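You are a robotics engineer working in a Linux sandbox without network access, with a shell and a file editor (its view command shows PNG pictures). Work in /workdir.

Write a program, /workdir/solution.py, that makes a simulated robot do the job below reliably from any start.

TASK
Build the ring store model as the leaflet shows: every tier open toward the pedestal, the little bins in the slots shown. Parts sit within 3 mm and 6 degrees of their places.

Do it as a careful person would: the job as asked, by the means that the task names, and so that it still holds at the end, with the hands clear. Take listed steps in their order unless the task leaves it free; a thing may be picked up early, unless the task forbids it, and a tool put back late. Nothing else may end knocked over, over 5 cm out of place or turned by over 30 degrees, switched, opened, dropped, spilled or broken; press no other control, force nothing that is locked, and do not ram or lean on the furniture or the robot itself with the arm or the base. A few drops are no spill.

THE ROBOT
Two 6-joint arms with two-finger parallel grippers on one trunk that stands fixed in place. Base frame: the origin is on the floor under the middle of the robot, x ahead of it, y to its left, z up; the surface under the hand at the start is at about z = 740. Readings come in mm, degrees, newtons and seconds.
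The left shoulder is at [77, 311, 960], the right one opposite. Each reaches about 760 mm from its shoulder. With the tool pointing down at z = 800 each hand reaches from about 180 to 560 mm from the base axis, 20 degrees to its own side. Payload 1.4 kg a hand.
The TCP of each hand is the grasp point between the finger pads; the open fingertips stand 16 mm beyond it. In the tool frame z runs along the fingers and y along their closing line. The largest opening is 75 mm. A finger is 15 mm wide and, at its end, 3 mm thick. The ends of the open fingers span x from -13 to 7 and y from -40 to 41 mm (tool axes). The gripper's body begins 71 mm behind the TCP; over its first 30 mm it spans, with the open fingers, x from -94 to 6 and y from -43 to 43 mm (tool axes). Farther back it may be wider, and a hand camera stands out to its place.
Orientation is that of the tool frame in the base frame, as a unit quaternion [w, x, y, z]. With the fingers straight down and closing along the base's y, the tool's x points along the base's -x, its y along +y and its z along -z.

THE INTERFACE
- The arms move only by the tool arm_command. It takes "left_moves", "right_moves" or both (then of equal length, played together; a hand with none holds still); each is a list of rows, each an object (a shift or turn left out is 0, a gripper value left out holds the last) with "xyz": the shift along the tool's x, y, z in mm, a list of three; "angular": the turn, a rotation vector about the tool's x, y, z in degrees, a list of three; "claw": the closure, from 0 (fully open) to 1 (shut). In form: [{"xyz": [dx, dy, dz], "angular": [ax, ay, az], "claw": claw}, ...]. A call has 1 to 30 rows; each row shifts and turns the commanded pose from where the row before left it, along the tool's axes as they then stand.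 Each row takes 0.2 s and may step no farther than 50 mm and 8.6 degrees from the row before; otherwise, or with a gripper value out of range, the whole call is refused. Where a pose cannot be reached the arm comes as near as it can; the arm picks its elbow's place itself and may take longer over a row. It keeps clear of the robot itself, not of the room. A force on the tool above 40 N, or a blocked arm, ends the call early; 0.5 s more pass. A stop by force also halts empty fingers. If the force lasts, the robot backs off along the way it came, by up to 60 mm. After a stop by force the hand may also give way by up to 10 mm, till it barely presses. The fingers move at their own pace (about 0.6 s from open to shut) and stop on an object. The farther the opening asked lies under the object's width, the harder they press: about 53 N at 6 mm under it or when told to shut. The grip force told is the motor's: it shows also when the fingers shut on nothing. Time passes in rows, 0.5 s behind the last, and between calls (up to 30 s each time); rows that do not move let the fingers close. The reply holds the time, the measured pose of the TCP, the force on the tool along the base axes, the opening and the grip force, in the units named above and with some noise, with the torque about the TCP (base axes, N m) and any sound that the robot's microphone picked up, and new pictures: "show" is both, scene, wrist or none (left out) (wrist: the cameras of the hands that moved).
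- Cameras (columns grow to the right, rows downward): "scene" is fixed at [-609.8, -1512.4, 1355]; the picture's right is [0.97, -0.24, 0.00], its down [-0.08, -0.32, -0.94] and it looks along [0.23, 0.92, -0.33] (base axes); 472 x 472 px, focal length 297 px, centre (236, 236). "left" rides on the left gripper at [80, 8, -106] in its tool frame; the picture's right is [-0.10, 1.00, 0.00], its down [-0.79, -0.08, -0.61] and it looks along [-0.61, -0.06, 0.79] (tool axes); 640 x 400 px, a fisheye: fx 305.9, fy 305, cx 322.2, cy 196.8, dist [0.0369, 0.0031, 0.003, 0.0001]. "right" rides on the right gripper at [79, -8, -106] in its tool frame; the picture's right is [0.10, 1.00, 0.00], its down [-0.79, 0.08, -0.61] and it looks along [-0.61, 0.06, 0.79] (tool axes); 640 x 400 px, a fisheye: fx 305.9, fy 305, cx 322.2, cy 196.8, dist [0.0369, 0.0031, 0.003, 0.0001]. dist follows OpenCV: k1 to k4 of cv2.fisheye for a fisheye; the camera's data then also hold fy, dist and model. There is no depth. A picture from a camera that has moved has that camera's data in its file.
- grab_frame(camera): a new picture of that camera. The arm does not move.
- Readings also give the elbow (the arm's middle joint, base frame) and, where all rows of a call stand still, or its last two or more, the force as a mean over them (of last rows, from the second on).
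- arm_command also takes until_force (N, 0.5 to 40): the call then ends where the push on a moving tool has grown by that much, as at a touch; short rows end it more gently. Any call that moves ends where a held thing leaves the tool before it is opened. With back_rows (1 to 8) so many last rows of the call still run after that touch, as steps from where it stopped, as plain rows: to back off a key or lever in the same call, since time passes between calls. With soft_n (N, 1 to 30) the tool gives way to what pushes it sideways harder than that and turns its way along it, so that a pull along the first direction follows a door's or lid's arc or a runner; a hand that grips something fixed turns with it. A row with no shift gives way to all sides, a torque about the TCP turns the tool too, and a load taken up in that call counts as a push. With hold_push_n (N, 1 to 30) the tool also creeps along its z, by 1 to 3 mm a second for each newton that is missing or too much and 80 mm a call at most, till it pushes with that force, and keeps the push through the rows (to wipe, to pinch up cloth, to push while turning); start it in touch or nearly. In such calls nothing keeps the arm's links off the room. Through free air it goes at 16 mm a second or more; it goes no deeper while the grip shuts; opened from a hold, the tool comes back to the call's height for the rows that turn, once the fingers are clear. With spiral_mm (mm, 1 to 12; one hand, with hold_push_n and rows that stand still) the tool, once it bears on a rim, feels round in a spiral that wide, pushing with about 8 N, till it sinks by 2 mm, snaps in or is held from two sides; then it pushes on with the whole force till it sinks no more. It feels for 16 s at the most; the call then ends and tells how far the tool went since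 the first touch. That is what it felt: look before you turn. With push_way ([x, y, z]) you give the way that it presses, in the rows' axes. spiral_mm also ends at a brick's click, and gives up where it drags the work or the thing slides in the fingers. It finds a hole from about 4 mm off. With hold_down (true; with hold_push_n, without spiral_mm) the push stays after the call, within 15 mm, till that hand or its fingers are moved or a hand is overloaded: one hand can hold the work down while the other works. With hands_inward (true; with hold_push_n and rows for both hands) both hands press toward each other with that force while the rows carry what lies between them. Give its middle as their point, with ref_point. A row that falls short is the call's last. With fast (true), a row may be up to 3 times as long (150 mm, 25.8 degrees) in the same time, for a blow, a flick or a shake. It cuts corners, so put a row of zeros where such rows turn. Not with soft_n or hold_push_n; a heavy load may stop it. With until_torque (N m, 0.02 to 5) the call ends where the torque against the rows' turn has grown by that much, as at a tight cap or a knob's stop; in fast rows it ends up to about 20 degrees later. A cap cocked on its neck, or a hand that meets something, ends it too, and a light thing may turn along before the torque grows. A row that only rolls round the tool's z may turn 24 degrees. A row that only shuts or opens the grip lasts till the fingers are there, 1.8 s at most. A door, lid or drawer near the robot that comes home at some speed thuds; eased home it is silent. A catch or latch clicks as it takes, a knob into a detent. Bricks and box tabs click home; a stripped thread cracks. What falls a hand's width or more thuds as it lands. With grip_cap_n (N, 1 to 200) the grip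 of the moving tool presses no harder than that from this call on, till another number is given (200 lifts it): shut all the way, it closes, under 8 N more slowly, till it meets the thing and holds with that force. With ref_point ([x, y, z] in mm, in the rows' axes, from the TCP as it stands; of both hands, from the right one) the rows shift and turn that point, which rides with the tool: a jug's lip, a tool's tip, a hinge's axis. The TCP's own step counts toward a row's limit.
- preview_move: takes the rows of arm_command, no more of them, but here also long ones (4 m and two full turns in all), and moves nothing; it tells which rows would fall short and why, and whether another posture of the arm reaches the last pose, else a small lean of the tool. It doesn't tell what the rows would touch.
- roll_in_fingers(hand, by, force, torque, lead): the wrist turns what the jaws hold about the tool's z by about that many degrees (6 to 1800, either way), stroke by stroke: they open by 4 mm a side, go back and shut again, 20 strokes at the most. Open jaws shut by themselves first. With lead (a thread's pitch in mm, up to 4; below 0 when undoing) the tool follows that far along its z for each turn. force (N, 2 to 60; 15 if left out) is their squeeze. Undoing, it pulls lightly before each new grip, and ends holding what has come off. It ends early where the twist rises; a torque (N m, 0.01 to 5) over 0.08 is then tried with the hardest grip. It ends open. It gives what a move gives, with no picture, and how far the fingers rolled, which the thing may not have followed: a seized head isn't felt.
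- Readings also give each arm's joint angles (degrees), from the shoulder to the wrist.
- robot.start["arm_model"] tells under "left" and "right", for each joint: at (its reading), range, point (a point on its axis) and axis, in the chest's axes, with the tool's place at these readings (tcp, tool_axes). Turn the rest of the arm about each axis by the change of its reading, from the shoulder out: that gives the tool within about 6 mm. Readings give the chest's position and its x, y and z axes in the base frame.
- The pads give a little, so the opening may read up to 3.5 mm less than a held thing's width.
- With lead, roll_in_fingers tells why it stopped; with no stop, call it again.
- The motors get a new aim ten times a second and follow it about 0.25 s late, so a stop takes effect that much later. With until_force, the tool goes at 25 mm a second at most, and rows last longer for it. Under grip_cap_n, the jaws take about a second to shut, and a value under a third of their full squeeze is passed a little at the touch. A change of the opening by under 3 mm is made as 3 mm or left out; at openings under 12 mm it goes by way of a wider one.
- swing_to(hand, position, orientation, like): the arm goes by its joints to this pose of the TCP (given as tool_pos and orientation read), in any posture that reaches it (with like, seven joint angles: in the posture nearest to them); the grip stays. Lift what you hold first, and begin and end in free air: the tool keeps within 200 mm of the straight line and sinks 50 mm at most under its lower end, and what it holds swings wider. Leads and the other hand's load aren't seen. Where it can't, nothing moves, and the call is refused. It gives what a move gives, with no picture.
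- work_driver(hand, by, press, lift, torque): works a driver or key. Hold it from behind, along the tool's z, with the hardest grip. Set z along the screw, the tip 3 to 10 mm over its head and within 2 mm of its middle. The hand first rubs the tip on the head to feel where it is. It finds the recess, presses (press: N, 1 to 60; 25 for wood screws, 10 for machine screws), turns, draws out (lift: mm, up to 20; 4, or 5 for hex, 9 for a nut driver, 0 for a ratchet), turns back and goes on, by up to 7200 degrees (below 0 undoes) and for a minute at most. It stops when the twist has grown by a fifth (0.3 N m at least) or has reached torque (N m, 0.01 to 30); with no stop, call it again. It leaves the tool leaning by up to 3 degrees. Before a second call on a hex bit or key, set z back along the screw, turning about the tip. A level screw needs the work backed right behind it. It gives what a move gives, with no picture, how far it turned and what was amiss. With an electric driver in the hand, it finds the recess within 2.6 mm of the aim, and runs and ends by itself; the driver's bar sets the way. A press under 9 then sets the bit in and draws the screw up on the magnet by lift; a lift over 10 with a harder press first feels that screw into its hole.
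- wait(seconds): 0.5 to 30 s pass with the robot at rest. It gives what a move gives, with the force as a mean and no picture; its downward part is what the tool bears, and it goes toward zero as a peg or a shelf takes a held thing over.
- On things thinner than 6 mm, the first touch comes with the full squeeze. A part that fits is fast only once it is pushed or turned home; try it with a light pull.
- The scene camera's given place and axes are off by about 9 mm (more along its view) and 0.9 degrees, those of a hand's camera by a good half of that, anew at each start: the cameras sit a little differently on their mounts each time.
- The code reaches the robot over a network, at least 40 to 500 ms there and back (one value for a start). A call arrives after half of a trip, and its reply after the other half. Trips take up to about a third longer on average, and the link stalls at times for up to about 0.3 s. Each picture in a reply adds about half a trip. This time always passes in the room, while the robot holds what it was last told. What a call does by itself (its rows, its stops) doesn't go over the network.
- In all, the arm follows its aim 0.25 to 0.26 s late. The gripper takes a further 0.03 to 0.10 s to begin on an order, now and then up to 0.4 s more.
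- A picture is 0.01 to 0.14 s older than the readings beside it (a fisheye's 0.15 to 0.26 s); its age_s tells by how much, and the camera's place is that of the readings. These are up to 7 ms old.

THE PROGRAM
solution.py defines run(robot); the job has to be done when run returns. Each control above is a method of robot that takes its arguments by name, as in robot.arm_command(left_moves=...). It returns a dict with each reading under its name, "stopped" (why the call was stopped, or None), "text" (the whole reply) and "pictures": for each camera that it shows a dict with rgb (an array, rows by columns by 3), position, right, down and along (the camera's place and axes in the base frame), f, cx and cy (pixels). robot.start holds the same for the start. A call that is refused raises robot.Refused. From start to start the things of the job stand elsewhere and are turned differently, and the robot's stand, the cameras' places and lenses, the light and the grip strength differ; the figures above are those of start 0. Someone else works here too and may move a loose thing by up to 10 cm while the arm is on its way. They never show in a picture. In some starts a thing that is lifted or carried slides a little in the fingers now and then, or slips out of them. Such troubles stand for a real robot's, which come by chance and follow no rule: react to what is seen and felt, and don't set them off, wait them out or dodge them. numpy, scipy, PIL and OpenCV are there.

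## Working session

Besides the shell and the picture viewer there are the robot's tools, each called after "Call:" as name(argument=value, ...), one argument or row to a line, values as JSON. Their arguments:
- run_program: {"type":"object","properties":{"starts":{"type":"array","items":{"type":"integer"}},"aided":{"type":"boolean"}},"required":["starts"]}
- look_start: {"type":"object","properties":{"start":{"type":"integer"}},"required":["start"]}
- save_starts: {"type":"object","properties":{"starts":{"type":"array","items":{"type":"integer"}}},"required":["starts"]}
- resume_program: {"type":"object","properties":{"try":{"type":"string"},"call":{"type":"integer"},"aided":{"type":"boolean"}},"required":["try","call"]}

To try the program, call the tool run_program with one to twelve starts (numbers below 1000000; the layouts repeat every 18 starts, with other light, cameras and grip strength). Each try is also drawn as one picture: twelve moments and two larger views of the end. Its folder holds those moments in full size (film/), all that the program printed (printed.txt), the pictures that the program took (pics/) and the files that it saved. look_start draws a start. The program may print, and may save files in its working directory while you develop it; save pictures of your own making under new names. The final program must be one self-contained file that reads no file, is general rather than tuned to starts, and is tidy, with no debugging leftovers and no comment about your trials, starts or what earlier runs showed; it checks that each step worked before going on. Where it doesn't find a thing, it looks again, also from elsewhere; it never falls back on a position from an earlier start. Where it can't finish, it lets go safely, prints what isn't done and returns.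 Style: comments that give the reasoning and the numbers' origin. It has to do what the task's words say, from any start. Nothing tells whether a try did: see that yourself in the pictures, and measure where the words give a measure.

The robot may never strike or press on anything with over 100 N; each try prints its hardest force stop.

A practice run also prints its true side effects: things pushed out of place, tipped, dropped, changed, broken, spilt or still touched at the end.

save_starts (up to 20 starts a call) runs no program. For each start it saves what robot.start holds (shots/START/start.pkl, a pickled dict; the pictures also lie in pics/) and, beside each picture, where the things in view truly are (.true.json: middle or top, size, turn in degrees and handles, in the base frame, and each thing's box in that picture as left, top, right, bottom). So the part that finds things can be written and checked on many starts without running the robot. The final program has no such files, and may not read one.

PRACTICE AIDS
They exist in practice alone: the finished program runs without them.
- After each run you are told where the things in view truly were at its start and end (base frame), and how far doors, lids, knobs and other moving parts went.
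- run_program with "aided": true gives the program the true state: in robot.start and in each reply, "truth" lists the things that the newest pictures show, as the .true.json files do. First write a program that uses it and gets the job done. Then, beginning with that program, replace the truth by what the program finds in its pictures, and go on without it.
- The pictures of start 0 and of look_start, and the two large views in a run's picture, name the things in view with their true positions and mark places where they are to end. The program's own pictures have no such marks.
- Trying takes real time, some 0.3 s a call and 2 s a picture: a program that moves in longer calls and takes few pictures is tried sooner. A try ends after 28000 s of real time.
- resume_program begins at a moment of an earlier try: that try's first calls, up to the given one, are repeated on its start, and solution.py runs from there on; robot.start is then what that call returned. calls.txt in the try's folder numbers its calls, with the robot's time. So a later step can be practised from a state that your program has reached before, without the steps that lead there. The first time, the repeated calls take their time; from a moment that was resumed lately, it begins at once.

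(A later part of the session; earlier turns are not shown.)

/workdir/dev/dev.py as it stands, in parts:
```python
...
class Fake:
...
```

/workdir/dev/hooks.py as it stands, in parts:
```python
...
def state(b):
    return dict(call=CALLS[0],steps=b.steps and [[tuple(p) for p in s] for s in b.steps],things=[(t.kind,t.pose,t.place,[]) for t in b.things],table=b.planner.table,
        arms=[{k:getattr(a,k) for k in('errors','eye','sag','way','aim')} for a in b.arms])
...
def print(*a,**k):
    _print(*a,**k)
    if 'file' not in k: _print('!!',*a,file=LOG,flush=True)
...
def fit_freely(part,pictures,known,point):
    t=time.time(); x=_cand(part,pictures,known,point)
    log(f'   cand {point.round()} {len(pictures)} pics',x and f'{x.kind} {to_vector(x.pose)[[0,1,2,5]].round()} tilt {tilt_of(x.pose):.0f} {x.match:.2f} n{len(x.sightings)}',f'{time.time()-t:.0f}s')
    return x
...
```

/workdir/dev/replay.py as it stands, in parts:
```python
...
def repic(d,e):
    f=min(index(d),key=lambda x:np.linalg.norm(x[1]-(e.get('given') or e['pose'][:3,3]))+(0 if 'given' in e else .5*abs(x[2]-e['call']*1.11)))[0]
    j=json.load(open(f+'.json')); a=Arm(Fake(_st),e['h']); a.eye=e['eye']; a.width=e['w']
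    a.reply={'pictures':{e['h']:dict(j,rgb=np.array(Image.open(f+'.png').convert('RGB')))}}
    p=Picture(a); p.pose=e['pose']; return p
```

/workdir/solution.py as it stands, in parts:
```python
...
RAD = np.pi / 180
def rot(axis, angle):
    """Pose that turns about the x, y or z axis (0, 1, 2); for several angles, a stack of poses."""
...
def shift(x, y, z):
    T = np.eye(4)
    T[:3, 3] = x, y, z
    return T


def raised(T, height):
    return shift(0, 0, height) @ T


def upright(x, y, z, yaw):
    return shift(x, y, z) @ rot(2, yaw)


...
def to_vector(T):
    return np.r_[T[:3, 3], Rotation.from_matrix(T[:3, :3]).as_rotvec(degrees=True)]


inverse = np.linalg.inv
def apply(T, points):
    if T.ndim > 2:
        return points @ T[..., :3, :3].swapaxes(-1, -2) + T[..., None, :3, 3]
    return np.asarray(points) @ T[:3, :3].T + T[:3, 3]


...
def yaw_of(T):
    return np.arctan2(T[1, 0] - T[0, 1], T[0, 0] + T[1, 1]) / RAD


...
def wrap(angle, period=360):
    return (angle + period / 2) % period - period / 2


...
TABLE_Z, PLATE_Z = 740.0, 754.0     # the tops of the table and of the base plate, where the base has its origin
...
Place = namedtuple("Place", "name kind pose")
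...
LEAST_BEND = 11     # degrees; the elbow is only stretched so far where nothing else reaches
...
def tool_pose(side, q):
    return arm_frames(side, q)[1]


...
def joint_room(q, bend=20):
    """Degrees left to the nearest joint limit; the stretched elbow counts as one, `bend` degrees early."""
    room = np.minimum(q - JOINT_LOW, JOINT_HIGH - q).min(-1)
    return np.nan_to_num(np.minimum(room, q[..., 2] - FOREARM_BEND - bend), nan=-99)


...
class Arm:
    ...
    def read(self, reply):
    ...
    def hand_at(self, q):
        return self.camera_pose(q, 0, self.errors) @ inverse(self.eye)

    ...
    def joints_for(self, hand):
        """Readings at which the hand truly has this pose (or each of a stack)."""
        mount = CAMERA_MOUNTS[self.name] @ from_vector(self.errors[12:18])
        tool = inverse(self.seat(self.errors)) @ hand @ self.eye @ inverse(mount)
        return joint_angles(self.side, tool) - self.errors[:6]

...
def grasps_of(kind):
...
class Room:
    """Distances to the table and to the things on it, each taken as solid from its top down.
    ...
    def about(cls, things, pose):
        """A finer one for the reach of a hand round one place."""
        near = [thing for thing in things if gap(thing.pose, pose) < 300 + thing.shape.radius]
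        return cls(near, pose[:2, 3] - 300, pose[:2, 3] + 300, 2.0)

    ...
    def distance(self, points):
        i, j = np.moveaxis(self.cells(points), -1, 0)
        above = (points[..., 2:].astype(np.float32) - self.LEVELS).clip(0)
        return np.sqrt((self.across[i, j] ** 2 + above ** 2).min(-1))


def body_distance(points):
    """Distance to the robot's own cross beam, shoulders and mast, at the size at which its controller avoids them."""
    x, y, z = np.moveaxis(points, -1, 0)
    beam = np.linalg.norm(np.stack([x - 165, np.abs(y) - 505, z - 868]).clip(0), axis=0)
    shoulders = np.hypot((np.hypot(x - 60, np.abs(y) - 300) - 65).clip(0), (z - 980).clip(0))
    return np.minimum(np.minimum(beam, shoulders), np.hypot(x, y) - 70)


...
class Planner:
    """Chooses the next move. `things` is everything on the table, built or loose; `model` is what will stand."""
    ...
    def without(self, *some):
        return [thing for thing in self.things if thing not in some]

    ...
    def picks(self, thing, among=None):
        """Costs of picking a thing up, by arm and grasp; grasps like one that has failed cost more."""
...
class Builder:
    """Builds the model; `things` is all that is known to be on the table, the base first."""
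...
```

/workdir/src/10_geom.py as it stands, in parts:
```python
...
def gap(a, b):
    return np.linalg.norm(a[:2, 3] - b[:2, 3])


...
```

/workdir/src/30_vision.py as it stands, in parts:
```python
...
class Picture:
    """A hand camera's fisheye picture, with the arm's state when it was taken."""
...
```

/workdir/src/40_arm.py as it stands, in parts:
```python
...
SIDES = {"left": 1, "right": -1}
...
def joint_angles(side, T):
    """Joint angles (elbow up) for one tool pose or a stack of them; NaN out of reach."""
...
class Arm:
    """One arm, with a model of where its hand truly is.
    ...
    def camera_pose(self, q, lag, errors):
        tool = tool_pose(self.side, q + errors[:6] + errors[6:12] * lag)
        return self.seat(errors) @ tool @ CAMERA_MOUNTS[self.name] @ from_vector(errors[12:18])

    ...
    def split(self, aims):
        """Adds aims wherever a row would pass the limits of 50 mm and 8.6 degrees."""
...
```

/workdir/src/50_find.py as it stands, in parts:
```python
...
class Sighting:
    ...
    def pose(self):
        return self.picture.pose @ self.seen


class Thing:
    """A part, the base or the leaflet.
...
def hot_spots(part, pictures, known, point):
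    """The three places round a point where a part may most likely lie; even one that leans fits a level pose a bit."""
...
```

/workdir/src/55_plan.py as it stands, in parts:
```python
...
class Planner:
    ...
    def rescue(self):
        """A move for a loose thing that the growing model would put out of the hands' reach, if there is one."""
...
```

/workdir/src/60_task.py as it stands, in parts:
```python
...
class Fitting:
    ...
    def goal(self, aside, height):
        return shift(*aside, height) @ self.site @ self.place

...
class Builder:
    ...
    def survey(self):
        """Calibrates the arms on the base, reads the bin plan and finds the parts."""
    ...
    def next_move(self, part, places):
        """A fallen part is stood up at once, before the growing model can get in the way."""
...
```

```bash
cd /workdir; cmp solution.py /tmp/solution_065.py && echo "final file in place"; cat > /tmp/t139.py <<'E'
exec(open('/workdir/dev/dev.py').read())
st=pickle.load(open('/workdir/shots/0/start.pkl','rb'))
def gname(g):
    H=g.pick; return f"w{g.width}y{wrap(yaw_of(H@rot(1,180))):.0f}p{np.arcsin(-H[2,0])/RAD:.0f}"
def load(f):
    S=pickle.load(open(f,'rb')); b=Builder(Fake(st)); b.steps=[[Place(*p) for p in s] for s in S['steps']]
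    for k,T,p,f in S['things']: t=Thing(k,T); t.place=p; b.things.append(t)
    b.base=b.things[0]; b.planner=Planner(b.arms,b.things,[Thing(p.kind,b.base.pose@p.pose) for s in b.steps for p in s]); b.planner.table=S['table']
    for a,d in zip(b.arms,S['arms']): a.__dict__.update(d)
    return b
if __name__=='__main__':
    b=load('/workdir/runs/072_start139/st/45.pkl'); print('base believed',to_vector(b.base.pose).round(1))
    M=b.base.pose@inverse(upright(395,-60,PLATE_Z,-90))
    t=min((t for t in b.things if t.kind=='tier'),key=lambda t:np.linalg.norm(t.pose[:2,3]-[215,-58]))
    t.pose=M@upright(208,-93,TABLE_Z,-4)@shift(0,5.5,0); print(t.pose[:3,3])
    gs=grasps_of('tier'); c=b.planner.picks(t); print([(int(a),gname(gs[g]),float(c[a,g].round(1))) for a,g in zip(*np.nonzero(np.isfinite(c)))])
    room=Room.about(b.planner.without(t),t.pose)
    for a in b.arms:
        print(a.name,a.errors.round(1))
        out=[]
        for g in gs:
            q=a.joints_for(t.pose@g.pick); q2=a.joints_for(raised(t.pose@g.pick,32))
            if min(joint_room(q,LEAST_BEND),joint_room(q2,LEAST_BEND))<=1: continue
            tr=apply(a.hand_at(q),g.balls[:,:3]); rd=apply(tool_pose(a.side,q),g.balls[:,:3])
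            out.append((gname(g),round((body_distance(tr)-g.balls[:,3]).min(),1),round((body_distance(rd)-g.balls[:,3]).min(),1),round(((room.distance(tr)-g.balls[:,3])/g.balls[:,4]).min(),1)))
        for o in sorted(out,key=lambda o:-min(o[1],o[2],5*o[3]))[:6]: print('  ',*o)
E
python /tmp/t139.py; grep -n "def calibrate(" -A48 src/50_find.py
```

```text
final file in place
base believed [387.8 -80.1 754.   -0.   -0.  -92.9]
[200.04 -98.12 740.  ]
[(0, 'w44y0p-20', 1.8), (0, 'w44y0p-10', 1.6), (0, 'w9y-122p50', 5.8), (1, 'w44y0p-30', 1.8), (1, 'w44y0p-20', 1.3), (1, 'w44y0p-10', 1.6), (1, 'w9y122p54', 6.3), (1, 'w9y122p57', 6.6)]
left [ 2.2  0.7 -0.5 -3.  -2.2 -1.3 -0.2  0.  -0.1 -0.2 -0.2 -0.4  0.9  4.  -4.4 -0.6  0.3  0.4 -3.1  1.1  7.1  0.2 -0.  -0.2]
   w44y0p-20 25.0 31.7 5.1
   w44y0p-10 12.5 10.5 7.3
   w9y-122p50 21.9 30.0 1.5
   w9y-122p54 25.6 34.3 -0.0
   w44y0p-30 -1.8 15.5 3.3
   w44y0p-20 -1.8 17.3 6.0
right [ -2.4   0.7  -2.2   7.4   1.3  -1.3  -0.5  -0.1  -0.2  -0.2  -0.1  -0.3  -2.3  -0.2  -6.7  -0.3  -0.2  -0.2   3.1  -1.1 -11.9  -0.5  -0.1  -0.2]
   w44y0p-20 25.0 18.8 5.1
   w44y0p-30 42.5 30.8 3.0
   w44y0p-10 12.5 10.8 7.3
   w9y122p54 13.1 5.9 1.5
   w9y122p57 15.1 7.1 1.0
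   w9y122p50 10.4 4.4 2.2
157:def calibrate(arms, things, pictures):
158-    """Finds the arms' errors and the things' places that best explain all sightings of upright things."""
159-    owners, sightings = zip(*[(n, s) for n, thing in enumerate(things) for s in thing.sightings])
160-    cameras = [pictures.index(s.picture) for s in sightings]
161-    middles = np.array([shift(*things[n].shape.centre) for n in owners])
162-    seen = np.array([s.seen for s in sightings]) @ middles
163-    weights = np.array([s.weight for s in sightings])
164-
165-    @lru_cache(maxsize=8)
166-    def camera_poses(errors):
167-        errors = np.reshape(errors, (-1, 24))
168-        return np.array([p.arm.camera_pose(p.q, p.lag, errors[arms.index(p.arm)]) for p in pictures])
169-
170-    def places(x):
171-        return np.array([upright(a, b, t.pose[2, 3], yaw) for t, (a, b, yaw) in zip(things, x[48:].reshape(-1, 3))])
172-
173-    def misses(x):
174-        E = inverse(places(x)[list(owners)] @ middles) @ camera_poses(tuple(x[:48]))[cameras] @ seen
175-        turn = (E[:, [2, 0, 1], [1, 2, 0]] - E[:, [1, 2, 0], [2, 0, 1]]) / 2 / RAD
176-        miss = np.einsum("nij,nj->ni", weights, np.hstack([E[:, :3, 3], turn]))
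177-        # A sighting that misses by far is a wrong fit; it must not pull in proportion.
178-        miss /= (1 + np.sum(miss ** 2, 1, keepdims=True) / 16) ** 0.3
179-        return np.r_[miss.ravel(), x[:48] / np.tile(ERROR_SIZES, 2)]
180-
181-    start = np.r_[arms[0].errors, arms[1].errors, np.ravel([[*t.pose[:2, 3], yaw_of(t.pose)] for t in things])]
182-    x = least_squares(misses, start, method="lm", ftol=1e-4, x_scale="jac").x
183-    arms[0].errors, arms[1].errors = x[:24], x[24:48]
184-    for thing, pose in zip(things, places(x)):
185-        thing.pose = pose
186-    for picture, pose in zip(pictures, camera_poses(tuple(x[:48]))):
187-        picture.pose = pose
188-    return misses(x)[:-48].reshape(-1, 6)
189-
190-
191-def sight_base(picture, built=()):
192-    """The base in a picture whose camera may be off by several degrees, or None. `built` is in the base's frame."""
193-    found = guesses(picture, "base", grid((260, -360), (660, 360), 12, PLATE_Z), 3)
194-    sightings = [Sighting(picture, "base", pose, [(shape, pose @ T) for shape, T in built], 20)
195-                 for score, pose in found if score > 0.06]
196-    best = max(sightings, key=lambda s: s.score, default=None)
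197-    # Right fits score 0.7 or more; a fit that is one tower off gets about 0.55.
198-    return best if best and best.score > 0.67 and best.count > 300 else None
199-
200-
201-def alike(kind, a, b, within):
202-    return gap(a, b) < 1.5 * within and abs(wrap(yaw_of(a) - yaw_of(b), SYMMETRY.get(kind, 360))) < 14
203-
204-
205-def clear_view(picture, kind, points, others=()):
```

```bash
cd /workdir; python - <<'E'
import glob,cv2,numpy as np,os,json
fs=sorted(glob.glob('/workdir/runs/071_start139/pics/*t.png'),key=lambda f:int(os.path.basename(f).split('_')[0]))
sel=[f for f in fs if 56<int(os.path.basename(f).split('_')[0])<150][:24]
ims=[]
for f in sel:
    j=json.load(open(f[:-3]+'json')); p=np.array(j['position']); a=np.array(j['along']); hit=p+a*(740-p[2])/a[2]
    im=cv2.imread(f); im=np.clip(im*(130/im.mean())**.7,0,255).astype(np.uint8); im=cv2.resize(im,(320,200)); cv2.putText(im,os.path.basename(f)[:-4]+f' {p.round().astype(int)}',(3,14),0,.45,(0,255,255),1); ims.append(im)
while len(ims)%4: ims.append(ims[0]*0)
cv2.imwrite('/workdir/pics/a.png',np.vstack([np.hstack(ims[i:i+4]) for i in range(0,len(ims),4)]))
E
cat dev/replay.py | head -30
```

```text
exec(open('/workdir/dev/dev.py').read())
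from PIL import Image
_st=pickle.load(open('/workdir/shots/0/start.pkl','rb'))
def recs(d): return pickle.load(open(f'/workdir/runs/{d}/rec.pkl','rb'))
@lru_cache(None)
def index(d): return [(f[:-5],np.array(json.load(open(f))['position']),int(os.path.basename(f).split('_')[0])) for f in glob.glob(f'/workdir/runs/{d}/pics/*t.json')]
def repic(d,e):
    f=min(index(d),key=lambda x:np.linalg.norm(x[1]-(e.get('given') or e['pose'][:3,3]))+(0 if 'given' in e else .5*abs(x[2]-e['call']*1.11)))[0]
    j=json.load(open(f+'.json')); a=Arm(Fake(_st),e['h']); a.eye=e['eye']; a.width=e['w']
    a.reply={'pictures':{e['h']:dict(j,rgb=np.array(Image.open(f+'.png').convert('RGB')))}}
    p=Picture(a); p.pose=e['pose']; return p
```

View /workdir/pics/a.png

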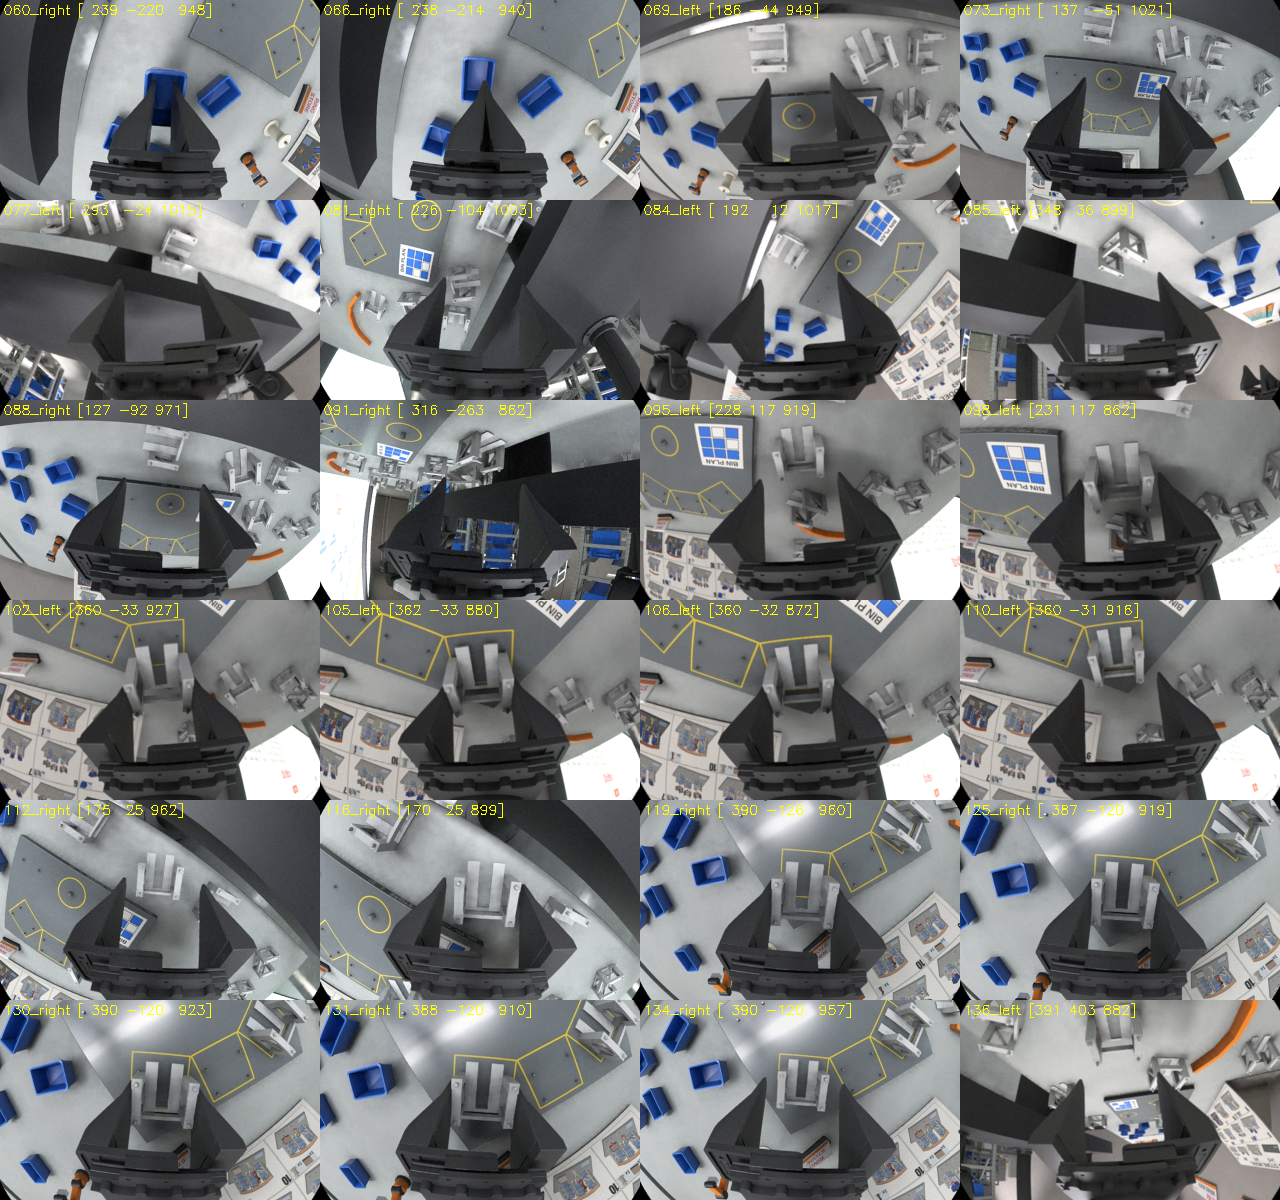

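```bash
cd /workdir; grep -n "class Picture" -A32 src/30_vision.py; grep -n "^def hot_spots" -A90 src/50_find.py
```

```text
11:class Picture:
12-    """A hand camera's fisheye picture, with the arm's state when it was taken."""
13-
14-    def __init__(self, arm):
15-        data = arm.reply["pictures"][arm.name]
16-        self.arm, self.q, self.lag = arm, arm.q, arm.aim - arm.q
17-        self.pose = arm.camera_pose(self.q, self.lag, arm.errors)
18-        self.cover = [finger_shape(round(arm.width)), HAND_BODY]
19-        self.focal = np.array([data["f"], data["fy"]])
20-        self.centre = np.array([data["cx"], data["cy"]])
21-        self.dist = np.asarray(data["dist"])
22-        self.rgb = cv2.GaussianBlur(np.asarray(data["rgb"], np.float32), (0, 0), 0.6)
23-        # Most of a picture is plain, so the smaller steps between neighbours measure its grain.
24-        steps = np.diff(cv2.blur(self.rgb[:200, 100:-100], (1, 3)), axis=1)
25-        self.grain = max(np.percentile(np.sqrt((steps ** 2).mean(2)), 35), 0.3)
26-
27-    @property
28-    def hand(self):
29-        return self.pose @ inverse(self.arm.eye)
30-
31-    def bulge(self, angle):
32-        a, (k1, k2, k3, k4) = angle * angle, self.dist
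33-        return 1 + a * (k1 + a * (k2 + a * (k3 + a * k4)))
34-
35-    def project(self, points):
36-        seen = apply(inverse(self.pose), points)
37-        off = np.hypot(seen[..., 0], seen[..., 1]) + 1e-9
38-        angle = np.arctan2(off, seen[..., 2])
39-        return self.centre + self.focal * seen[..., :2] * (angle * self.bulge(angle) / off)[..., None]
40-
41-    def inside(self, pixels):
42-        height, width = self.rgb.shape[:2]
43-        u, v = pixels[..., 0], pixels[..., 1]
326:def hot_spots(part, pictures, known, point):
327-    """The three places round a point where a part may most likely lie; even one that leans fits a level pose a bit."""
328-    rated = []
329-    for kind in KINDS[part]:
330-        spots = free_spots(squares(kind, point, 160), kind, known)
331-        for _, scores in joint_sweep(pictures, kind, spots, [thing.item for thing in known], LEANS[:1]):
332-            rated.append(np.c_[spots, scores.max(1)])
333-    rated = np.vstack(rated)
334-    for _ in range(3):
335-        *spot, score = rated[rated[:, 3].argmax()]
336-        if score > 0.05:
337-            yield np.array(spot)
338-        rated[np.linalg.norm(rated[:, :3] - spot, axis=1) < 35, 3] = 0
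339-
340-
341-def fit_freely(part, pictures, known, point):
342-    """The part that best explains what close pictures show at a point, on any side, flat or leaning; or None."""
343-    others, proposals, found = [thing.item for thing in known], [], []
344-    for kind in KINDS[part]:
345-        spots = squares(kind, point, 4 * LOOKS[kind].step)
346-        for poses, scores in joint_sweep(pictures, kind, spots, others, LEANS):
347-            i, j = np.unravel_index(scores.argmax(), scores.shape)
348-            proposals.append((scores[i, j], Thing(kind, shift(*spots[i]) @ poses[j])))
349-    for _, thing in sorted(proposals, key=lambda proposal: -proposal[0])[:8]:
350-        for off in (6, 4, 2.5):
351-            thing.sightings = sight_all(pictures, thing.kind, thing.pose, others, off)
352-            thing.fuse()
353-        if plausible(thing, known):
354-            found.append(thing)
355-    return max(found, key=lambda thing: thing.match, default=None)
356-
357-
358-def calibrate_eye(arm, pictures):
359-    """Finds where the fingers stand before the camera; only they stay sharp in the median of the pictures.
360-
361-    The camera can be some 20 mm off its nominal place along its view. Returns how well the fingers match.
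362-    """
363-    picture = copy(pictures[0])
364-    picture.rgb, picture.cover = np.median([p.rgb for p in pictures[-12:]], 0), []
365-    picture.grain /= 2
366-    fingers, body = finger_shape(round(OPEN)), Shape([box(-102, 16, -70, 70, -95, -45)], spacing=50)
367-    fits = []
368-    for depth in range(-32, 33, 3):
369-        hand = picture.pose @ shift(0, 0, depth) @ inverse(CAMERA_MOUNTS[arm.name])
370-        spans, steps = (18, 18, 0, 0, 0, 0), (0.75, 0.75, 1, 1, 1, 1)
371-        hand = search(picture, [(fingers, hand)], [(body, hand)], picture.pose, spans, steps)[0] @ hand
372-        for reaches in (4, 3), (3, 2):
373-            hand = track(picture, [(fingers, hand)], [(body, hand)], hand, [3] * 3 + [0.2] * 3, reaches).move @ hand
374-        fits.append((Edges(picture, [(fingers, hand)], [(body, hand)]).match("grey"), hand))
375-    best, hand = max(fits, key=lambda fit: fit[0])
376-    arm.eye = inverse(hand) @ picture.pose
377-    return best
378-
379-
380-def read_bin_plan(sightings):
381-    """The sticker's blue squares by level and tower, or None if no picture shows them all."""
382-    squares = np.array([[x, y, 0] for y in STICKER_ROWS for x in STICKER_COLUMNS])
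383-    shades = []
384-    for sighting in sightings:
385-        points = apply(sighting.pose, squares)
386-        if clear_view(sighting.picture, "base", points).all():
387-            rgb = sighting.picture.sample(sighting.picture.project(points)[None])[0]
388-            shades.append(rgb @ TINTS["blue"] / (rgb.mean(1) + 10))
389-    # Blue squares have a shade of 0.7 or more, white ones stay under 0.15 in any light.
390-    return (np.median(shades, 0) > 0.35).reshape(3, 3) if shades else None
```

```bash
cd /workdir; cp /tmp/t139.py dev/state.py; cat > dev/repic.py <<'E'
# pictures of a single-file run, with joint angles worked back from the given camera place
exec(open('/workdir/dev/state.py').read().split("if __name__")[0])
from PIL import Image
def given(j):
    T=np.eye(4); T[:3,:3]=np.array([j['right'],j['down'],j['along']]).T; T[:3,3]=j['position']
    U,_,V=np.linalg.svd(T[:3,:3]); T[:3,:3]=U@V; return T
def mounts(start):
    s=pickle.load(open(f'/workdir/shots/{start}/start.pkl','rb')); out={}
    for h in SIDES: out[h]=inverse(tool_pose(SIDES[h],Arm(Fake(s),h).q))@given(s['pictures'][h])
    return out
def oldpic(b,d,name,M,width=75):
    j=json.load(open(f'{d}/pics/{name}.json')); h=name.split('_')[1]; a=[a for a in b.arms if a.name==h][0]
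    a.q=joint_angles(a.side,given(j)@inverse(M[h])); a.aim=a.q+[0,-1,0,0,0,0]; a.width=width
    a.reply={'pictures':{h:dict(j,rgb=np.array(Image.open(f'{d}/pics/{name}.png').convert('RGB')))}}
    return Picture(a)
E
cat > /tmp/u.py <<'E'
exec(open('/workdir/dev/repic.py').read())
b=load('/workdir/runs/072_start139/st/45.pkl'); M=mounts(139); d='/workdir/runs/071_start139'
t=min((t for t in b.things if t.kind=='tier'),key=lambda t:np.linalg.norm(t.pose[:2,3]-[215,-58])); b.things.remove(t)
P=[oldpic(b,d,n,M) for n in '073_right 077_left 081_right 084_left 085_left 088_right 091_right'.split()]
for spot in hot_spots('tier',P[:4],b.things,np.r_[t.pose[:2,3],740]):
    for n in 4,7:
        x=fit_freely('tier',P[:n],b.things,spot); print(spot,n,x and (x.kind,to_vector(x.pose).round(1),round(x.match,2),len(x.sightings)))
    break
b.things.append(x); gs=grasps_of(x.kind); c=b.planner.picks(x); print([(int(a),gname(gs[g]),float(c[a,g].round(1))) for a,g in zip(*np.nonzero(np.isfinite(c)))])
# the state before the last tier
places=sum(b.steps,[]); last='tier 3 of the middle tower'
for p in places[:13]:
    if p.name==last: continue
    y=[y for y in b.things if y.kind==p.kind and y.loose and y is not x][0]; y.pose=b.base.pose@p.pose; y.place=p.name
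t0=time.time(); m=b.next_move('tier',[p for p in places if p.name==last]); print(m and (m.cost,gname(m.grasp),m.place,m.goal[:3,3]),time.time()-t0)
E
echo
```

```text
(no output)
```

Call:
save_starts(
  starts=[139],
)

```text
shots/139: start.pkl, pics/000_scene.true.json, pics/000_right.true.json, pics/000_left.true.json
```

```bash
cd /workdir; python /tmp/u.py
```

```text
[ 199.18 -101.56  740.  ] 4 ('tier', array([200.3, -96.1, 741.7,  -0.3,   0.1,  -6.9]), 0.46, 4)
[ 199.18 -101.56  740.  ] 7 ('tier', array([200.6, -95.2, 741.9,  -0. ,  -0. ,  -6.8]), 0.44, 4)
[(0, 'w44y0p-20', 1.7), (0, 'w44y0p-10', 1.4), (0, 'w9y-122p50', 5.6), (1, 'w44y0p-30', 1.7), (1, 'w44y0p-20', 1.2), (1, 'w44y0p-10', 1.3), (1, 'w9y122p50', 6.1), (1, 'w9y122p54', 6.1), (1, 'w9y122p57', 6.4)]
(np.float64(2.6721571885409467), 'w44y0p-20', None, array([ 260., -340.,  740.])) 1.0648109912872314
```

```bash
cd /workdir; cat > /tmp/u.py <<'E'
exec(open('/workdir/dev/repic.py').read())
M=mounts(139); d='/workdir/runs/071_start139'
TR=pickle.load(open('/workdir/runs/072_start139/trace.pkl','rb'))
b=Builder(Fake(pickle.load(open('/workdir/shots/139/start.pkl','rb'))))
names=sorted(os.path.basename(f)[:-4] for f in glob.glob(d+'/pics/0[0-4]*t.png'))[2:]; print(names)
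def look_round(change):
    out=[]
    for n in names[:20]:
        p=oldpic(b,d,n,M); e=min((e for e in TR[:24] if e['h']==p.arm.name),key=lambda e:np.abs(e['q']-p.q).max())
        p.lag=e['aims'][-1]-p.q; p.pose=p.arm.camera_pose(p.q,p.lag,p.arm.errors); out.append(p)
    return out
b.look_round=look_round; b.confirm=lambda t:True
for a in b.arms: a.anchor=lambda q:None
b.survey(); print(to_vector(b.base.pose).round(1)); [print(a.errors.round(1)) for a in b.arms]
print([(t.kind,t.pose[:2,3].round().tolist()) for t in b.things])
pickle.dump(dict(steps=[[tuple(p) for p in s] for s in b.steps],things=[(t.kind,t.pose,t.place,[]) for t in b.things],table=b.planner.table,arms=[{k:getattr(a,k) for k in('errors','eye','sag','way','aim')} for a in b.arms]),open('/workdir/dev/s139.pkl','wb'))
E
python /tmp/u.py; cat > /tmp/v.py <<'E'
exec(open('/workdir/dev/repic.py').read())
M=mounts(139); d='/workdir/runs/071_start139'
for f in '/workdir/dev/s139.pkl','/workdir/runs/072_start139/st/32.pkl':
    b=load(f); W=b.base.pose@inverse(upright(395,-60,PLATE_Z,-90))
    near=lambda x,y:min(b.things,key=lambda t:np.linalg.norm(t.pose[:2,3]-apply(W,[x,y,740])[:2]))
    near(219,-121).pose=W@upright(271,-264,740,18)
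    t=near(222,-53); b.things.remove(t)
    P=[oldpic(b,d,n,M) for n in '073_right 077_left 081_right 084_left 085_left 088_right 091_right'.split()]
    for spot in hot_spots('tier',P[:4],b.things,np.r_[t.pose[:2,3],740]):
        for n in 4,7:
            x=fit_freely('tier',P[:n],b.things,spot); print(spot,n,x and (x.kind,to_vector(x.pose).round(1),round(x.match,2),len(x.sightings)))
        break
    free=[y for y in b.things if y.kind=='tier']+[near(358,-253),near(268,-582),near(456,-436)]
    b.things.append(x); gs=grasps_of(x.kind); c=b.planner.picks(x); print([(int(a),gname(gs[g]),float(c[a,g].round(1))) for a,g in zip(*np.nonzero(np.isfinite(c)))])
    print('rescue',b.planner.rescue())
    places=sum(b.steps,[]); last='tier 3 of the middle tower'
    for p in places[:13]:
        if p.name==last: continue
        y=[y for y in free+b.things if y.kind==p.kind and y.loose and y is not x and gap(y.pose,W@shift(271,-264,740))>20][0]; y.pose=b.base.pose@p.pose; y.place=p.name
    t0=time.time(); m=b.next_move('tier',[p for p in places if p.name==last]); print(m and (m.cost,gname(m.grasp),m.place,m.goal[:3,3]),time.time()-t0)
E
python /tmp/v.py
```

```text
['003_left', '005_left', '006_left', '008_left', '009_left', '011_left', '012_left', '014_left', '015_left', '017_left', '020_right', '021_right', '023_right', '024_right', '026_right', '027_right', '029_right', '030_right', '032_right', '033_right', '036_right', '038_right', '040_right', '043_left', '045_left', '048_right']
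[387.9 -80.6 754.   -0.   -0.  -93. ]
[ 2.2  0.7 -0.7 -2.8 -2.4 -1.4 -0.6 -0.  -0.1 -0.2 -0.1 -0.4  0.7  8.3 -7.6 -0.6  0.3  0.5 -3.2  0.9  1.1  0.2 -0.  -0.2]
[ -2.5   0.6  -2.2   7.4   1.3  -1.3  -0.5  -0.1  -0.1  -0.2  -0.   -0.3  -1.8   2.   -9.8   0.   -0.1  -0.2   3.2  -0.9 -17.   -0.3  -0.3  -0.2]
[('base', [388.0, -81.0]), ('leaflet', [617.0, -169.0]), ('bin', [225.0, -390.0]), ('bin', [208.0, -132.0]), ('bin', [282.0, -510.0]), ('bin', [302.0, -416.0]), ('bin', [429.0, -461.0]), ('bin', [234.0, -598.0]), ('bin', [341.0, -273.0]), ('beam', [545.0, 254.0]), ('figure', [496.0, -383.0]), ('tier', [215.0, -58.0]), ('tier', [228.0, 34.0]), ('tier', [435.0, 157.0]), ('tier', [328.0, 126.0]), ('tier', [220.0, 133.0]), ('tier', [376.0, 264.0]), ('tier', [268.0, 344.0]), ('tier', [614.0, 173.0]), ('tier', [375.0, 367.0]), ('sign', [545.0, -213.0]), ('pedestal', [507.0, -299.0])]
[ 199.17 -102.03  740.  ] 4 ('tier', array([200. , -96.8, 741.8,  -0.3,   0.1,  -7.1]), 0.46, 4)
[ 199.17 -102.03  740.  ] 7 ('tier', array([200.7, -95.4, 741.1,   0. ,  -0. ,  -7. ]), 0.44, 4)
[(0, 'w44y0p-20', 1.7), (0, 'w44y0p-10', 1.6), (0, 'w9y-122p50', 5.7), (1, 'w44y0p-30', 1.7), (1, 'w44y0p-20', 1.2), (1, 'w44y0p-10', 1.4)]
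rescue Move(cost=np.float64(2.796868155915143), thing=<__main__.Thing object at 0x7fc68f5a6fd0>, arm=<__main__.Arm object at 0x7fc67a305ba0>, grasp=Grasp(hand=array([[-0.94,  0.  , -0.34, 23.73],
       [ 0.  ,  1.  ,  0.  ,  0.  ],
       [ 0.34,  0.  , -0.94, 36.66],
       [ 0.  ,  0.  ,  0.  ,  1.  ]]), pick=array([[-0.94,  0.  , -0.34, 23.73],
       [ 0.  ,  1.  ,  0.  ,  0.  ],
       [ 0.34,  0.  , -0.94, 36.66],
       [ 0.  ,  0.  ,  0.  ,  1.  ]]), entry=60, width=44, aim=0, cost=1.2444444444444445, balls=array([[ -86.  ,  -46.  ,  -70.  ,   16.  ,    7.  ],
       [ -86.  ,  -16.  ,  -70.  ,   16.  ,    7.  ],
       [ -86.  ,   16.  ,  -70.  ,   16.  ,    7.  ],
       [ -86.  ,   46.  ,  -70.  ,   16.  ,    7.  ],
       [ -58.  ,  -46.  ,  -70.  ,   16.  ,    7.  ],
       [ -58.  ,  -16.  ,  -70.  ,   16.  ,    7.  ],
       [ -58.  ,   16.  ,  -70.  ,   16.  ,    7.  ],
       [ -58.  ,   46.  ,  -70.  ,   16.  ,    7.  ],
       [ -30.  ,  -46.  ,  -70.  ,   16.  ,    7.  ],
       [ -30.  ,  -16.  ,  -70.  ,   16.  ,    7.  ],
       [ -30.  ,   16.  ,  -70.  ,   16.  ,    7.  ],
       [ -30.  ,   46.  ,  -70.  ,   16.  ,    7.  ],
       [  -3.  ,  -46.  ,  -70.  ,   16.  ,    7.  ],
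       [  -3.  ,  -16.  ,  -70.  ,   16.  ,    7.  ],
       [  -3.  ,   16.  ,  -70.  ,   16.  ,    7.  ],
       [  -3.  ,   46.  ,  -70.  ,   16.  ,    7.  ],
       [ -44.  ,    0.  , -110.  ,   33.  ,    7.  ],
       [ -44.  ,    0.  , -140.  ,   33.  ,    7.  ],
       [ -44.  ,    0.  , -170.  ,   42.  ,    7.  ],
       [  85.  ,   -8.  , -113.  ,   22.  ,    7.  ],
       [  85.  ,    8.  , -113.  ,   22.  ,    7.  ],
       [  55.  ,    0.  , -115.  ,   14.  ,    7.  ],
       [  25.  ,    0.  , -115.  ,   14.  ,    7.  ],
       [   3.24,  -31.82,   14.3 ,    1.82,    2.  ],
       [   3.24,  -23.82,   14.3 ,    1.82,    2.  ],
       [   3.24,   31.82,   14.3 ,    1.82,    2.  ],
       [   3.24,   23.82,   14.3 ,    1.82,    2.  ],
       [  -7.32,  -31.21,   14.3 ,    1.21,    2.  ],
       [  -7.32,  -23.21,   14.3 ,    1.21,    2.  ],
       [  -7.32,   31.21,   14.3 ,    1.21,    2.  ],
       [  -7.32,   23.21,   14.3 ,    1.21,    2.  ],
       [   2.91,  -32.46,    5.  ,    2.46,    2.  ],
       [   2.91,  -24.46,    5.  ,    2.46,    2.  ],
       [   2.91,   32.46,    5.  ,    2.46,    2.  ],
       [   2.91,   24.46,    5.  ,    2.46,    2.  ],
       [  -5.65,  -32.05,    5.  ,    2.05,    2.  ],
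       [  -5.65,  -24.05,    5.  ,    2.05,    2.  ],
       [  -5.65,   32.05,    5.  ,    2.05,    2.  ],
       [  -5.65,   24.05,    5.  ,    2.05,    2.  ],
       [ -14.2 ,  -31.64,    5.  ,    1.64,    2.  ],
       [ -14.2 ,  -23.64,    5.  ,    1.64,    2.  ],
       [ -14.2 ,   31.64,    5.  ,    1.64,    2.  ],
       [ -14.2 ,   23.64,    5.  ,    1.64,    2.  ],
       [   2.55,  -33.15,   -5.  ,    3.15,    2.  ],
       [   2.55,  -25.15,   -5.  ,    3.15,    2.  ],
       [   2.55,   33.15,   -5.  ,    3.15,    2.  ],
       [   2.55,   25.15,   -5.  ,    3.15,    2.  ],
       [  -5.5 ,  -32.8 ,   -5.  ,    2.8 ,    2.  ],
       [  -5.5 ,  -24.8 ,   -5.  ,    2.8 ,    2.  ],
       [  -5.5 ,   32.8 ,   -5.  ,    2.8 ,    2.  ],
       [  -5.5 ,   24.8 ,   -5.  ,    2.8 ,    2.  ],
       [ -13.55,  -32.45,   -5.  ,    2.45,    2.  ],
       [ -13.55,  -24.45,   -5.  ,    2.45,    2.  ],
       [ -13.55,   32.45,   -5.  ,    2.45,    2.  ],
       [ -13.55,   24.45,   -5.  ,    2.45,    2.  ],
       [ -21.6 ,  -32.1 ,   -5.  ,    2.1 ,    2.  ],
       [ -21.6 ,  -24.1 ,   -5.  ,    2.1 ,    2.  ],
       [ -21.6 ,   32.1 ,   -5.  ,    2.1 ,    2.  ],
       [ -21.6 ,   24.1 ,   -5.  ,    2.1 ,    2.  ],
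       [   2.36,  -34.73,  -17.  ,    4.73,    2.  ],
       [   2.36,  -26.73,  -17.  ,    4.73,    2.  ],
       [   2.36,   34.73,  -17.  ,    4.73,    2.  ],
       [   2.36,   26.73,  -17.  ,    4.73,    2.  ],
       [  -7.72,  -34.21,  -17.  ,    4.21,    2.  ],
       [  -7.72,  -26.21,  -17.  ,    4.21,    2.  ],
       [  -7.72,   34.21,  -17.  ,    4.21,    2.  ],
       [  -7.72,   26.21,  -17.  ,    4.21,    2.  ],
       [ -17.81,  -33.68,  -17.  ,    3.68,    2.  ],
       [ -17.81,  -25.68,  -17.  ,    3.68,    2.  ],
       [ -17.81,   33.68,  -17.  ,    3.68,    2.  ],
       [ -17.81,   25.68,  -17.  ,    3.68,    2.  ],
       [ -27.89,  -33.16,  -17.  ,    3.16,    2.  ],
       [ -27.89,  -25.16,  -17.  ,    3.16,    2.  ],
       [ -27.89,   33.16,  -17.  ,    3.16,    2.  ],
       [ -27.89,   25.16,  -17.  ,    3.16,    2.  ],
       [   2.15,  -36.45,  -30.  ,    6.45,    2.  ],
       [   2.15,  -28.45,  -30.  ,    6.45,    2.  ],
       [   2.15,   36.45,  -30.  ,    6.45,    2.  ],
       [   2.15,   28.45,  -30.  ,    6.45,    2.  ],
       [ -10.13,  -35.73,  -30.  ,    5.73,    2.  ],
       [ -10.13,  -27.73,  -30.  ,    5.73,    2.  ],
       [ -10.13,   35.73,  -30.  ,    5.73,    2.  ],
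       [ -10.13,   27.73,  -30.  ,    5.73,    2.  ],
       [ -22.42,  -35.02,  -30.  ,    5.02,    2.  ],
       [ -22.42,  -27.02,  -30.  ,    5.02,    2.  ],
       [ -22.42,   35.02,  -30.  ,    5.02,    2.  ],
       [ -22.42,   27.02,  -30.  ,    5.02,    2.  ],
       [ -34.7 ,  -34.3 ,  -30.  ,    4.3 ,    2.  ],
       [ -34.7 ,  -26.3 ,  -30.  ,    4.3 ,    2.  ],
       [ -34.7 ,   34.3 ,  -30.  ,    4.3 ,    2.  ],
       [ -34.7 ,   26.3 ,  -30.  ,    4.3 ,    2.  ],
       [   0.93,  -38.88,  -44.  ,    8.88,    2.  ],
       [   0.93,  -30.88,  -44.  ,    8.88,    2.  ],
       [   0.93,   38.88,  -44.  ,    8.88,    2.  ],
       [   0.93,   30.88,  -44.  ,    8.88,    2.  ],
       [ -11.45,  -38.14,  -44.  ,    8.14,    2.  ],
       [ -11.45,  -30.14,  -44.  ,    8.14,    2.  ],
       [ -11.45,   38.14,  -44.  ,    8.14,    2.  ],
       [ -11.45,   30.14,  -44.  ,    8.14,    2.  ],
       [ -23.83,  -37.4 ,  -44.  ,    7.4 ,    2.  ],
       [ -23.83,  -29.4 ,  -44.  ,    7.4 ,    2.  ],
       [ -23.83,   37.4 ,  -44.  ,    7.4 ,    2.  ],
       [ -23.83,   29.4 ,  -44.  ,    7.4 ,    2.  ],
       [ -36.21,  -36.66,  -44.  ,    6.66,    2.  ],
       [ -36.21,  -28.66,  -44.  ,    6.66,    2.  ],
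       [ -36.21,   36.66,  -44.  ,    6.66,    2.  ],
       [ -36.21,   28.66,  -44.  ,    6.66,    2.  ],
       [ -48.58,  -35.92,  -44.  ,    5.92,    2.  ],
       [ -48.58,  -27.92,  -44.  ,    5.92,    2.  ],
       [ -48.58,   35.92,  -44.  ,    5.92,    2.  ],
       [ -48.58,   27.92,  -44.  ,    5.92,    2.  ]])), goal=array([[  -0.26,   -0.97,    0.  ,  380.  ],
       [   0.97,   -0.26,    0.  , -370.  ],
       [   0.  ,    0.  ,    1.  ,  740.  ],
       [   0.  ,    0.  ,    0.  ,    1.  ]]), kind='tier', place=None)
(np.float64(2.643375188376699), 'w44y0p-20', None, array([ 350., -280.,  740.])) 0.8990845680236816
[ 199.18 -101.56  740.  ] 4 ('tier', array([200.3, -96.1, 741.7,  -0.3,   0.1,  -6.9]), 0.46, 4)
[ 199.18 -101.56  740.  ] 7 ('tier', array([200.6, -95.2, 741.9,  -0. ,  -0. ,  -6.8]), 0.44, 4)
[(0, 'w44y0p-20', 1.7), (0, 'w44y0p-10', 1.4), (0, 'w9y-122p50', 5.6), (1, 'w44y0p-30', 1.7), (1, 'w44y0p-20', 1.2), (1, 'w44y0p-10', 1.3)]
rescue Move(cost=np.float64(2.795224999262814), thing=<__main__.Thing object at 0x7fc67a0d3050>, arm=<__main__.Arm object at 0x7fc67a059eb0>, grasp=Grasp(hand=array([[-0.94,  0.  , -0.34, 23.73],
       [ 0.  ,  1.  ,  0.  ,  0.  ],
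       [ 0.34,  0.  , -0.94, 36.66],
       [ 0.  ,  0.  ,  0.  ,  1.  ]]), pick=array([[-0.94,  0.  , -0.34, 23.73],
       [ 0.  ,  1.  ,  0.  ,  0.  ],
       [ 0.34,  0.  , -0.94, 36.66],
       [ 0.  ,  0.  ,  0.  ,  1.  ]]), entry=60, width=44, aim=0, cost=1.2444444444444445, balls=array([[ -86.  ,  -46.  ,  -70.  ,   16.  ,    7.  ],
       [ -86.  ,  -16.  ,  -70.  ,   16.  ,    7.  ],
       [ -86.  ,   16.  ,  -70.  ,   16.  ,    7.  ],
       [ -86.  ,   46.  ,  -70.  ,   16.  ,    7.  ],
       [ -58.  ,  -46.  ,  -70.  ,   16.  ,    7.  ],
       [ -58.  ,  -16.  ,  -70.  ,   16.  ,    7.  ],
       [ -58.  ,   16.  ,  -70.  ,   16.  ,    7.  ],
       [ -58.  ,   46.  ,  -70.  ,   16.  ,    7.  ],
       [ -30.  ,  -46.  ,  -70.  ,   16.  ,    7.  ],
       [ -30.  ,  -16.  ,  -70.  ,   16.  ,    7.  ],
       [ -30.  ,   16.  ,  -70.  ,   16.  ,    7.  ],
       [ -30.  ,   46.  ,  -70.  ,   16.  ,    7.  ],
       [  -3.  ,  -46.  ,  -70.  ,   16.  ,    7.  ],
       [  -3.  ,  -16.  ,  -70.  ,   16.  ,    7.  ],
       [  -3.  ,   16.  ,  -70.  ,   16.  ,    7.  ],
       [  -3.  ,   46.  ,  -70.  ,   16.  ,    7.  ],
       [ -44.  ,    0.  , -110.  ,   33.  ,    7.  ],
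       [ -44.  ,    0.  , -140.  ,   33.  ,    7.  ],
       [ -44.  ,    0.  , -170.  ,   42.  ,    7.  ],
       [  85.  ,   -8.  , -113.  ,   22.  ,    7.  ],
       [  85.  ,    8.  , -113.  ,   22.  ,    7.  ],
       [  55.  ,    0.  , -115.  ,   14.  ,    7.  ],
       [  25.  ,    0.  , -115.  ,   14.  ,    7.  ],
       [   3.24,  -31.82,   14.3 ,    1.82,    2.  ],
       [   3.24,  -23.82,   14.3 ,    1.82,    2.  ],
       [   3.24,   31.82,   14.3 ,    1.82,    2.  ],
       [   3.24,   23.82,   14.3 ,    1.82,    2.  ],
       [  -7.32,  -31.21,   14.3 ,    1.21,    2.  ],
       [  -7.32,  -23.21,   14.3 ,    1.21,    2.  ],
       [  -7.32,   31.21,   14.3 ,    1.21,    2.  ],
       [  -7.32,   23.21,   14.3 ,    1.21,    2.  ],
       [   2.91,  -32.46,    5.  ,    2.46,    2.  ],
       [   2.91,  -24.46,    5.  ,    2.46,    2.  ],
       [   2.91,   32.46,    5.  ,    2.46,    2.  ],
       [   2.91,   24.46,    5.  ,    2.46,    2.  ],
       [  -5.65,  -32.05,    5.  ,    2.05,    2.  ],
       [  -5.65,  -24.05,    5.  ,    2.05,    2.  ],
       [  -5.65,   32.05,    5.  ,    2.05,    2.  ],
       [  -5.65,   24.05,    5.  ,    2.05,    2.  ],
       [ -14.2 ,  -31.64,    5.  ,    1.64,    2.  ],
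       [ -14.2 ,  -23.64,    5.  ,    1.64,    2.  ],
       [ -14.2 ,   31.64,    5.  ,    1.64,    2.  ],
       [ -14.2 ,   23.64,    5.  ,    1.64,    2.  ],
       [   2.55,  -33.15,   -5.  ,    3.15,    2.  ],
       [   2.55,  -25.15,   -5.  ,    3.15,    2.  ],
       [   2.55,   33.15,   -5.  ,    3.15,    2.  ],
       [   2.55,   25.15,   -5.  ,    3.15,    2.  ],
       [  -5.5 ,  -32.8 ,   -5.  ,    2.8 ,    2.  ],
       [  -5.5 ,  -24.8 ,   -5.  ,    2.8 ,    2.  ],
       [  -5.5 ,   32.8 ,   -5.  ,    2.8 ,    2.  ],
       [  -5.5 ,   24.8 ,   -5.  ,    2.8 ,    2.  ],
       [ -13.55,  -32.45,   -5.  ,    2.45,    2.  ],
       [ -13.55,  -24.45,   -5.  ,    2.45,    2.  ],
       [ -13.55,   32.45,   -5.  ,    2.45,    2.  ],
       [ -13.55,   24.45,   -5.  ,    2.45,    2.  ],
       [ -21.6 ,  -32.1 ,   -5.  ,    2.1 ,    2.  ],
       [ -21.6 ,  -24.1 ,   -5.  ,    2.1 ,    2.  ],
       [ -21.6 ,   32.1 ,   -5.  ,    2.1 ,    2.  ],
       [ -21.6 ,   24.1 ,   -5.  ,    2.1 ,    2.  ],
       [   2.36,  -34.73,  -17.  ,    4.73,    2.  ],
       [   2.36,  -26.73,  -17.  ,    4.73,    2.  ],
       [   2.36,   34.73,  -17.  ,    4.73,    2.  ],
       [   2.36,   26.73,  -17.  ,    4.73,    2.  ],
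       [  -7.72,  -34.21,  -17.  ,    4.21,    2.  ],
       [  -7.72,  -26.21,  -17.  ,    4.21,    2.  ],
       [  -7.72,   34.21,  -17.  ,    4.21,    2.  ],
       [  -7.72,   26.21,  -17.  ,    4.21,    2.  ],
       [ -17.81,  -33.68,  -17.  ,    3.68,    2.  ],
       [ -17.81,  -25.68,  -17.  ,    3.68,    2.  ],
       [ -17.81,   33.68,  -17.  ,    3.68,    2.  ],
       [ -17.81,   25.68,  -17.  ,    3.68,    2.  ],
       [ -27.89,  -33.16,  -17.  ,    3.16,    2.  ],
       [ -27.89,  -25.16,  -17.  ,    3.16,    2.  ],
       [ -27.89,   33.16,  -17.  ,    3.16,    2.  ],
       [ -27.89,   25.16,  -17.  ,    3.16,    2.  ],
       [   2.15,  -36.45,  -30.  ,    6.45,    2.  ],
       [   2.15,  -28.45,  -30.  ,    6.45,    2.  ],
       [   2.15,   36.45,  -30.  ,    6.45,    2.  ],
       [   2.15,   28.45,  -30.  ,    6.45,    2.  ],
       [ -10.13,  -35.73,  -30.  ,    5.73,    2.  ],
       [ -10.13,  -27.73,  -30.  ,    5.73,    2.  ],
       [ -10.13,   35.73,  -30.  ,    5.73,    2.  ],
       [ -10.13,   27.73,  -30.  ,    5.73,    2.  ],
       [ -22.42,  -35.02,  -30.  ,    5.02,    2.  ],
       [ -22.42,  -27.02,  -30.  ,    5.02,    2.  ],
       [ -22.42,   35.02,  -30.  ,    5.02,    2.  ],
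       [ -22.42,   27.02,  -30.  ,    5.02,    2.  ],
       [ -34.7 ,  -34.3 ,  -30.  ,    4.3 ,    2.  ],
       [ -34.7 ,  -26.3 ,  -30.  ,    4.3 ,    2.  ],
       [ -34.7 ,   34.3 ,  -30.  ,    4.3 ,    2.  ],
       [ -34.7 ,   26.3 ,  -30.  ,    4.3 ,    2.  ],
       [   0.93,  -38.88,  -44.  ,    8.88,    2.  ],
       [   0.93,  -30.88,  -44.  ,    8.88,    2.  ],
       [   0.93,   38.88,  -44.  ,    8.88,    2.  ],
       [   0.93,   30.88,  -44.  ,    8.88,    2.  ],
       [ -11.45,  -38.14,  -44.  ,    8.14,    2.  ],
       [ -11.45,  -30.14,  -44.  ,    8.14,    2.  ],
       [ -11.45,   38.14,  -44.  ,    8.14,    2.  ],
       [ -11.45,   30.14,  -44.  ,    8.14,    2.  ],
       [ -23.83,  -37.4 ,  -44.  ,    7.4 ,    2.  ],
       [ -23.83,  -29.4 ,  -44.  ,    7.4 ,    2.  ],
       [ -23.83,   37.4 ,  -44.  ,    7.4 ,    2.  ],
       [ -23.83,   29.4 ,  -44.  ,    7.4 ,    2.  ],
       [ -36.21,  -36.66,  -44.  ,    6.66,    2.  ],
       [ -36.21,  -28.66,  -44.  ,    6.66,    2.  ],
       [ -36.21,   36.66,  -44.  ,    6.66,    2.  ],
       [ -36.21,   28.66,  -44.  ,    6.66,    2.  ],
       [ -48.58,  -35.92,  -44.  ,    5.92,    2.  ],
       [ -48.58,  -27.92,  -44.  ,    5.92,    2.  ],
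       [ -48.58,   35.92,  -44.  ,    5.92,    2.  ],
       [ -48.58,   27.92,  -44.  ,    5.92,    2.  ]])), goal=array([[  -0.26,   -0.97,    0.  ,  380.  ],
       [   0.97,   -0.26,    0.  , -370.  ],
       [   0.  ,    0.  ,    1.  ,  740.  ],
       [   0.  ,    0.  ,    0.  ,    1.  ]]), kind='tier', place=None)
(np.float64(2.6436746109565465), 'w44y0p-20', None, array([ 350., -280.,  740.])) 0.9354267120361328
```

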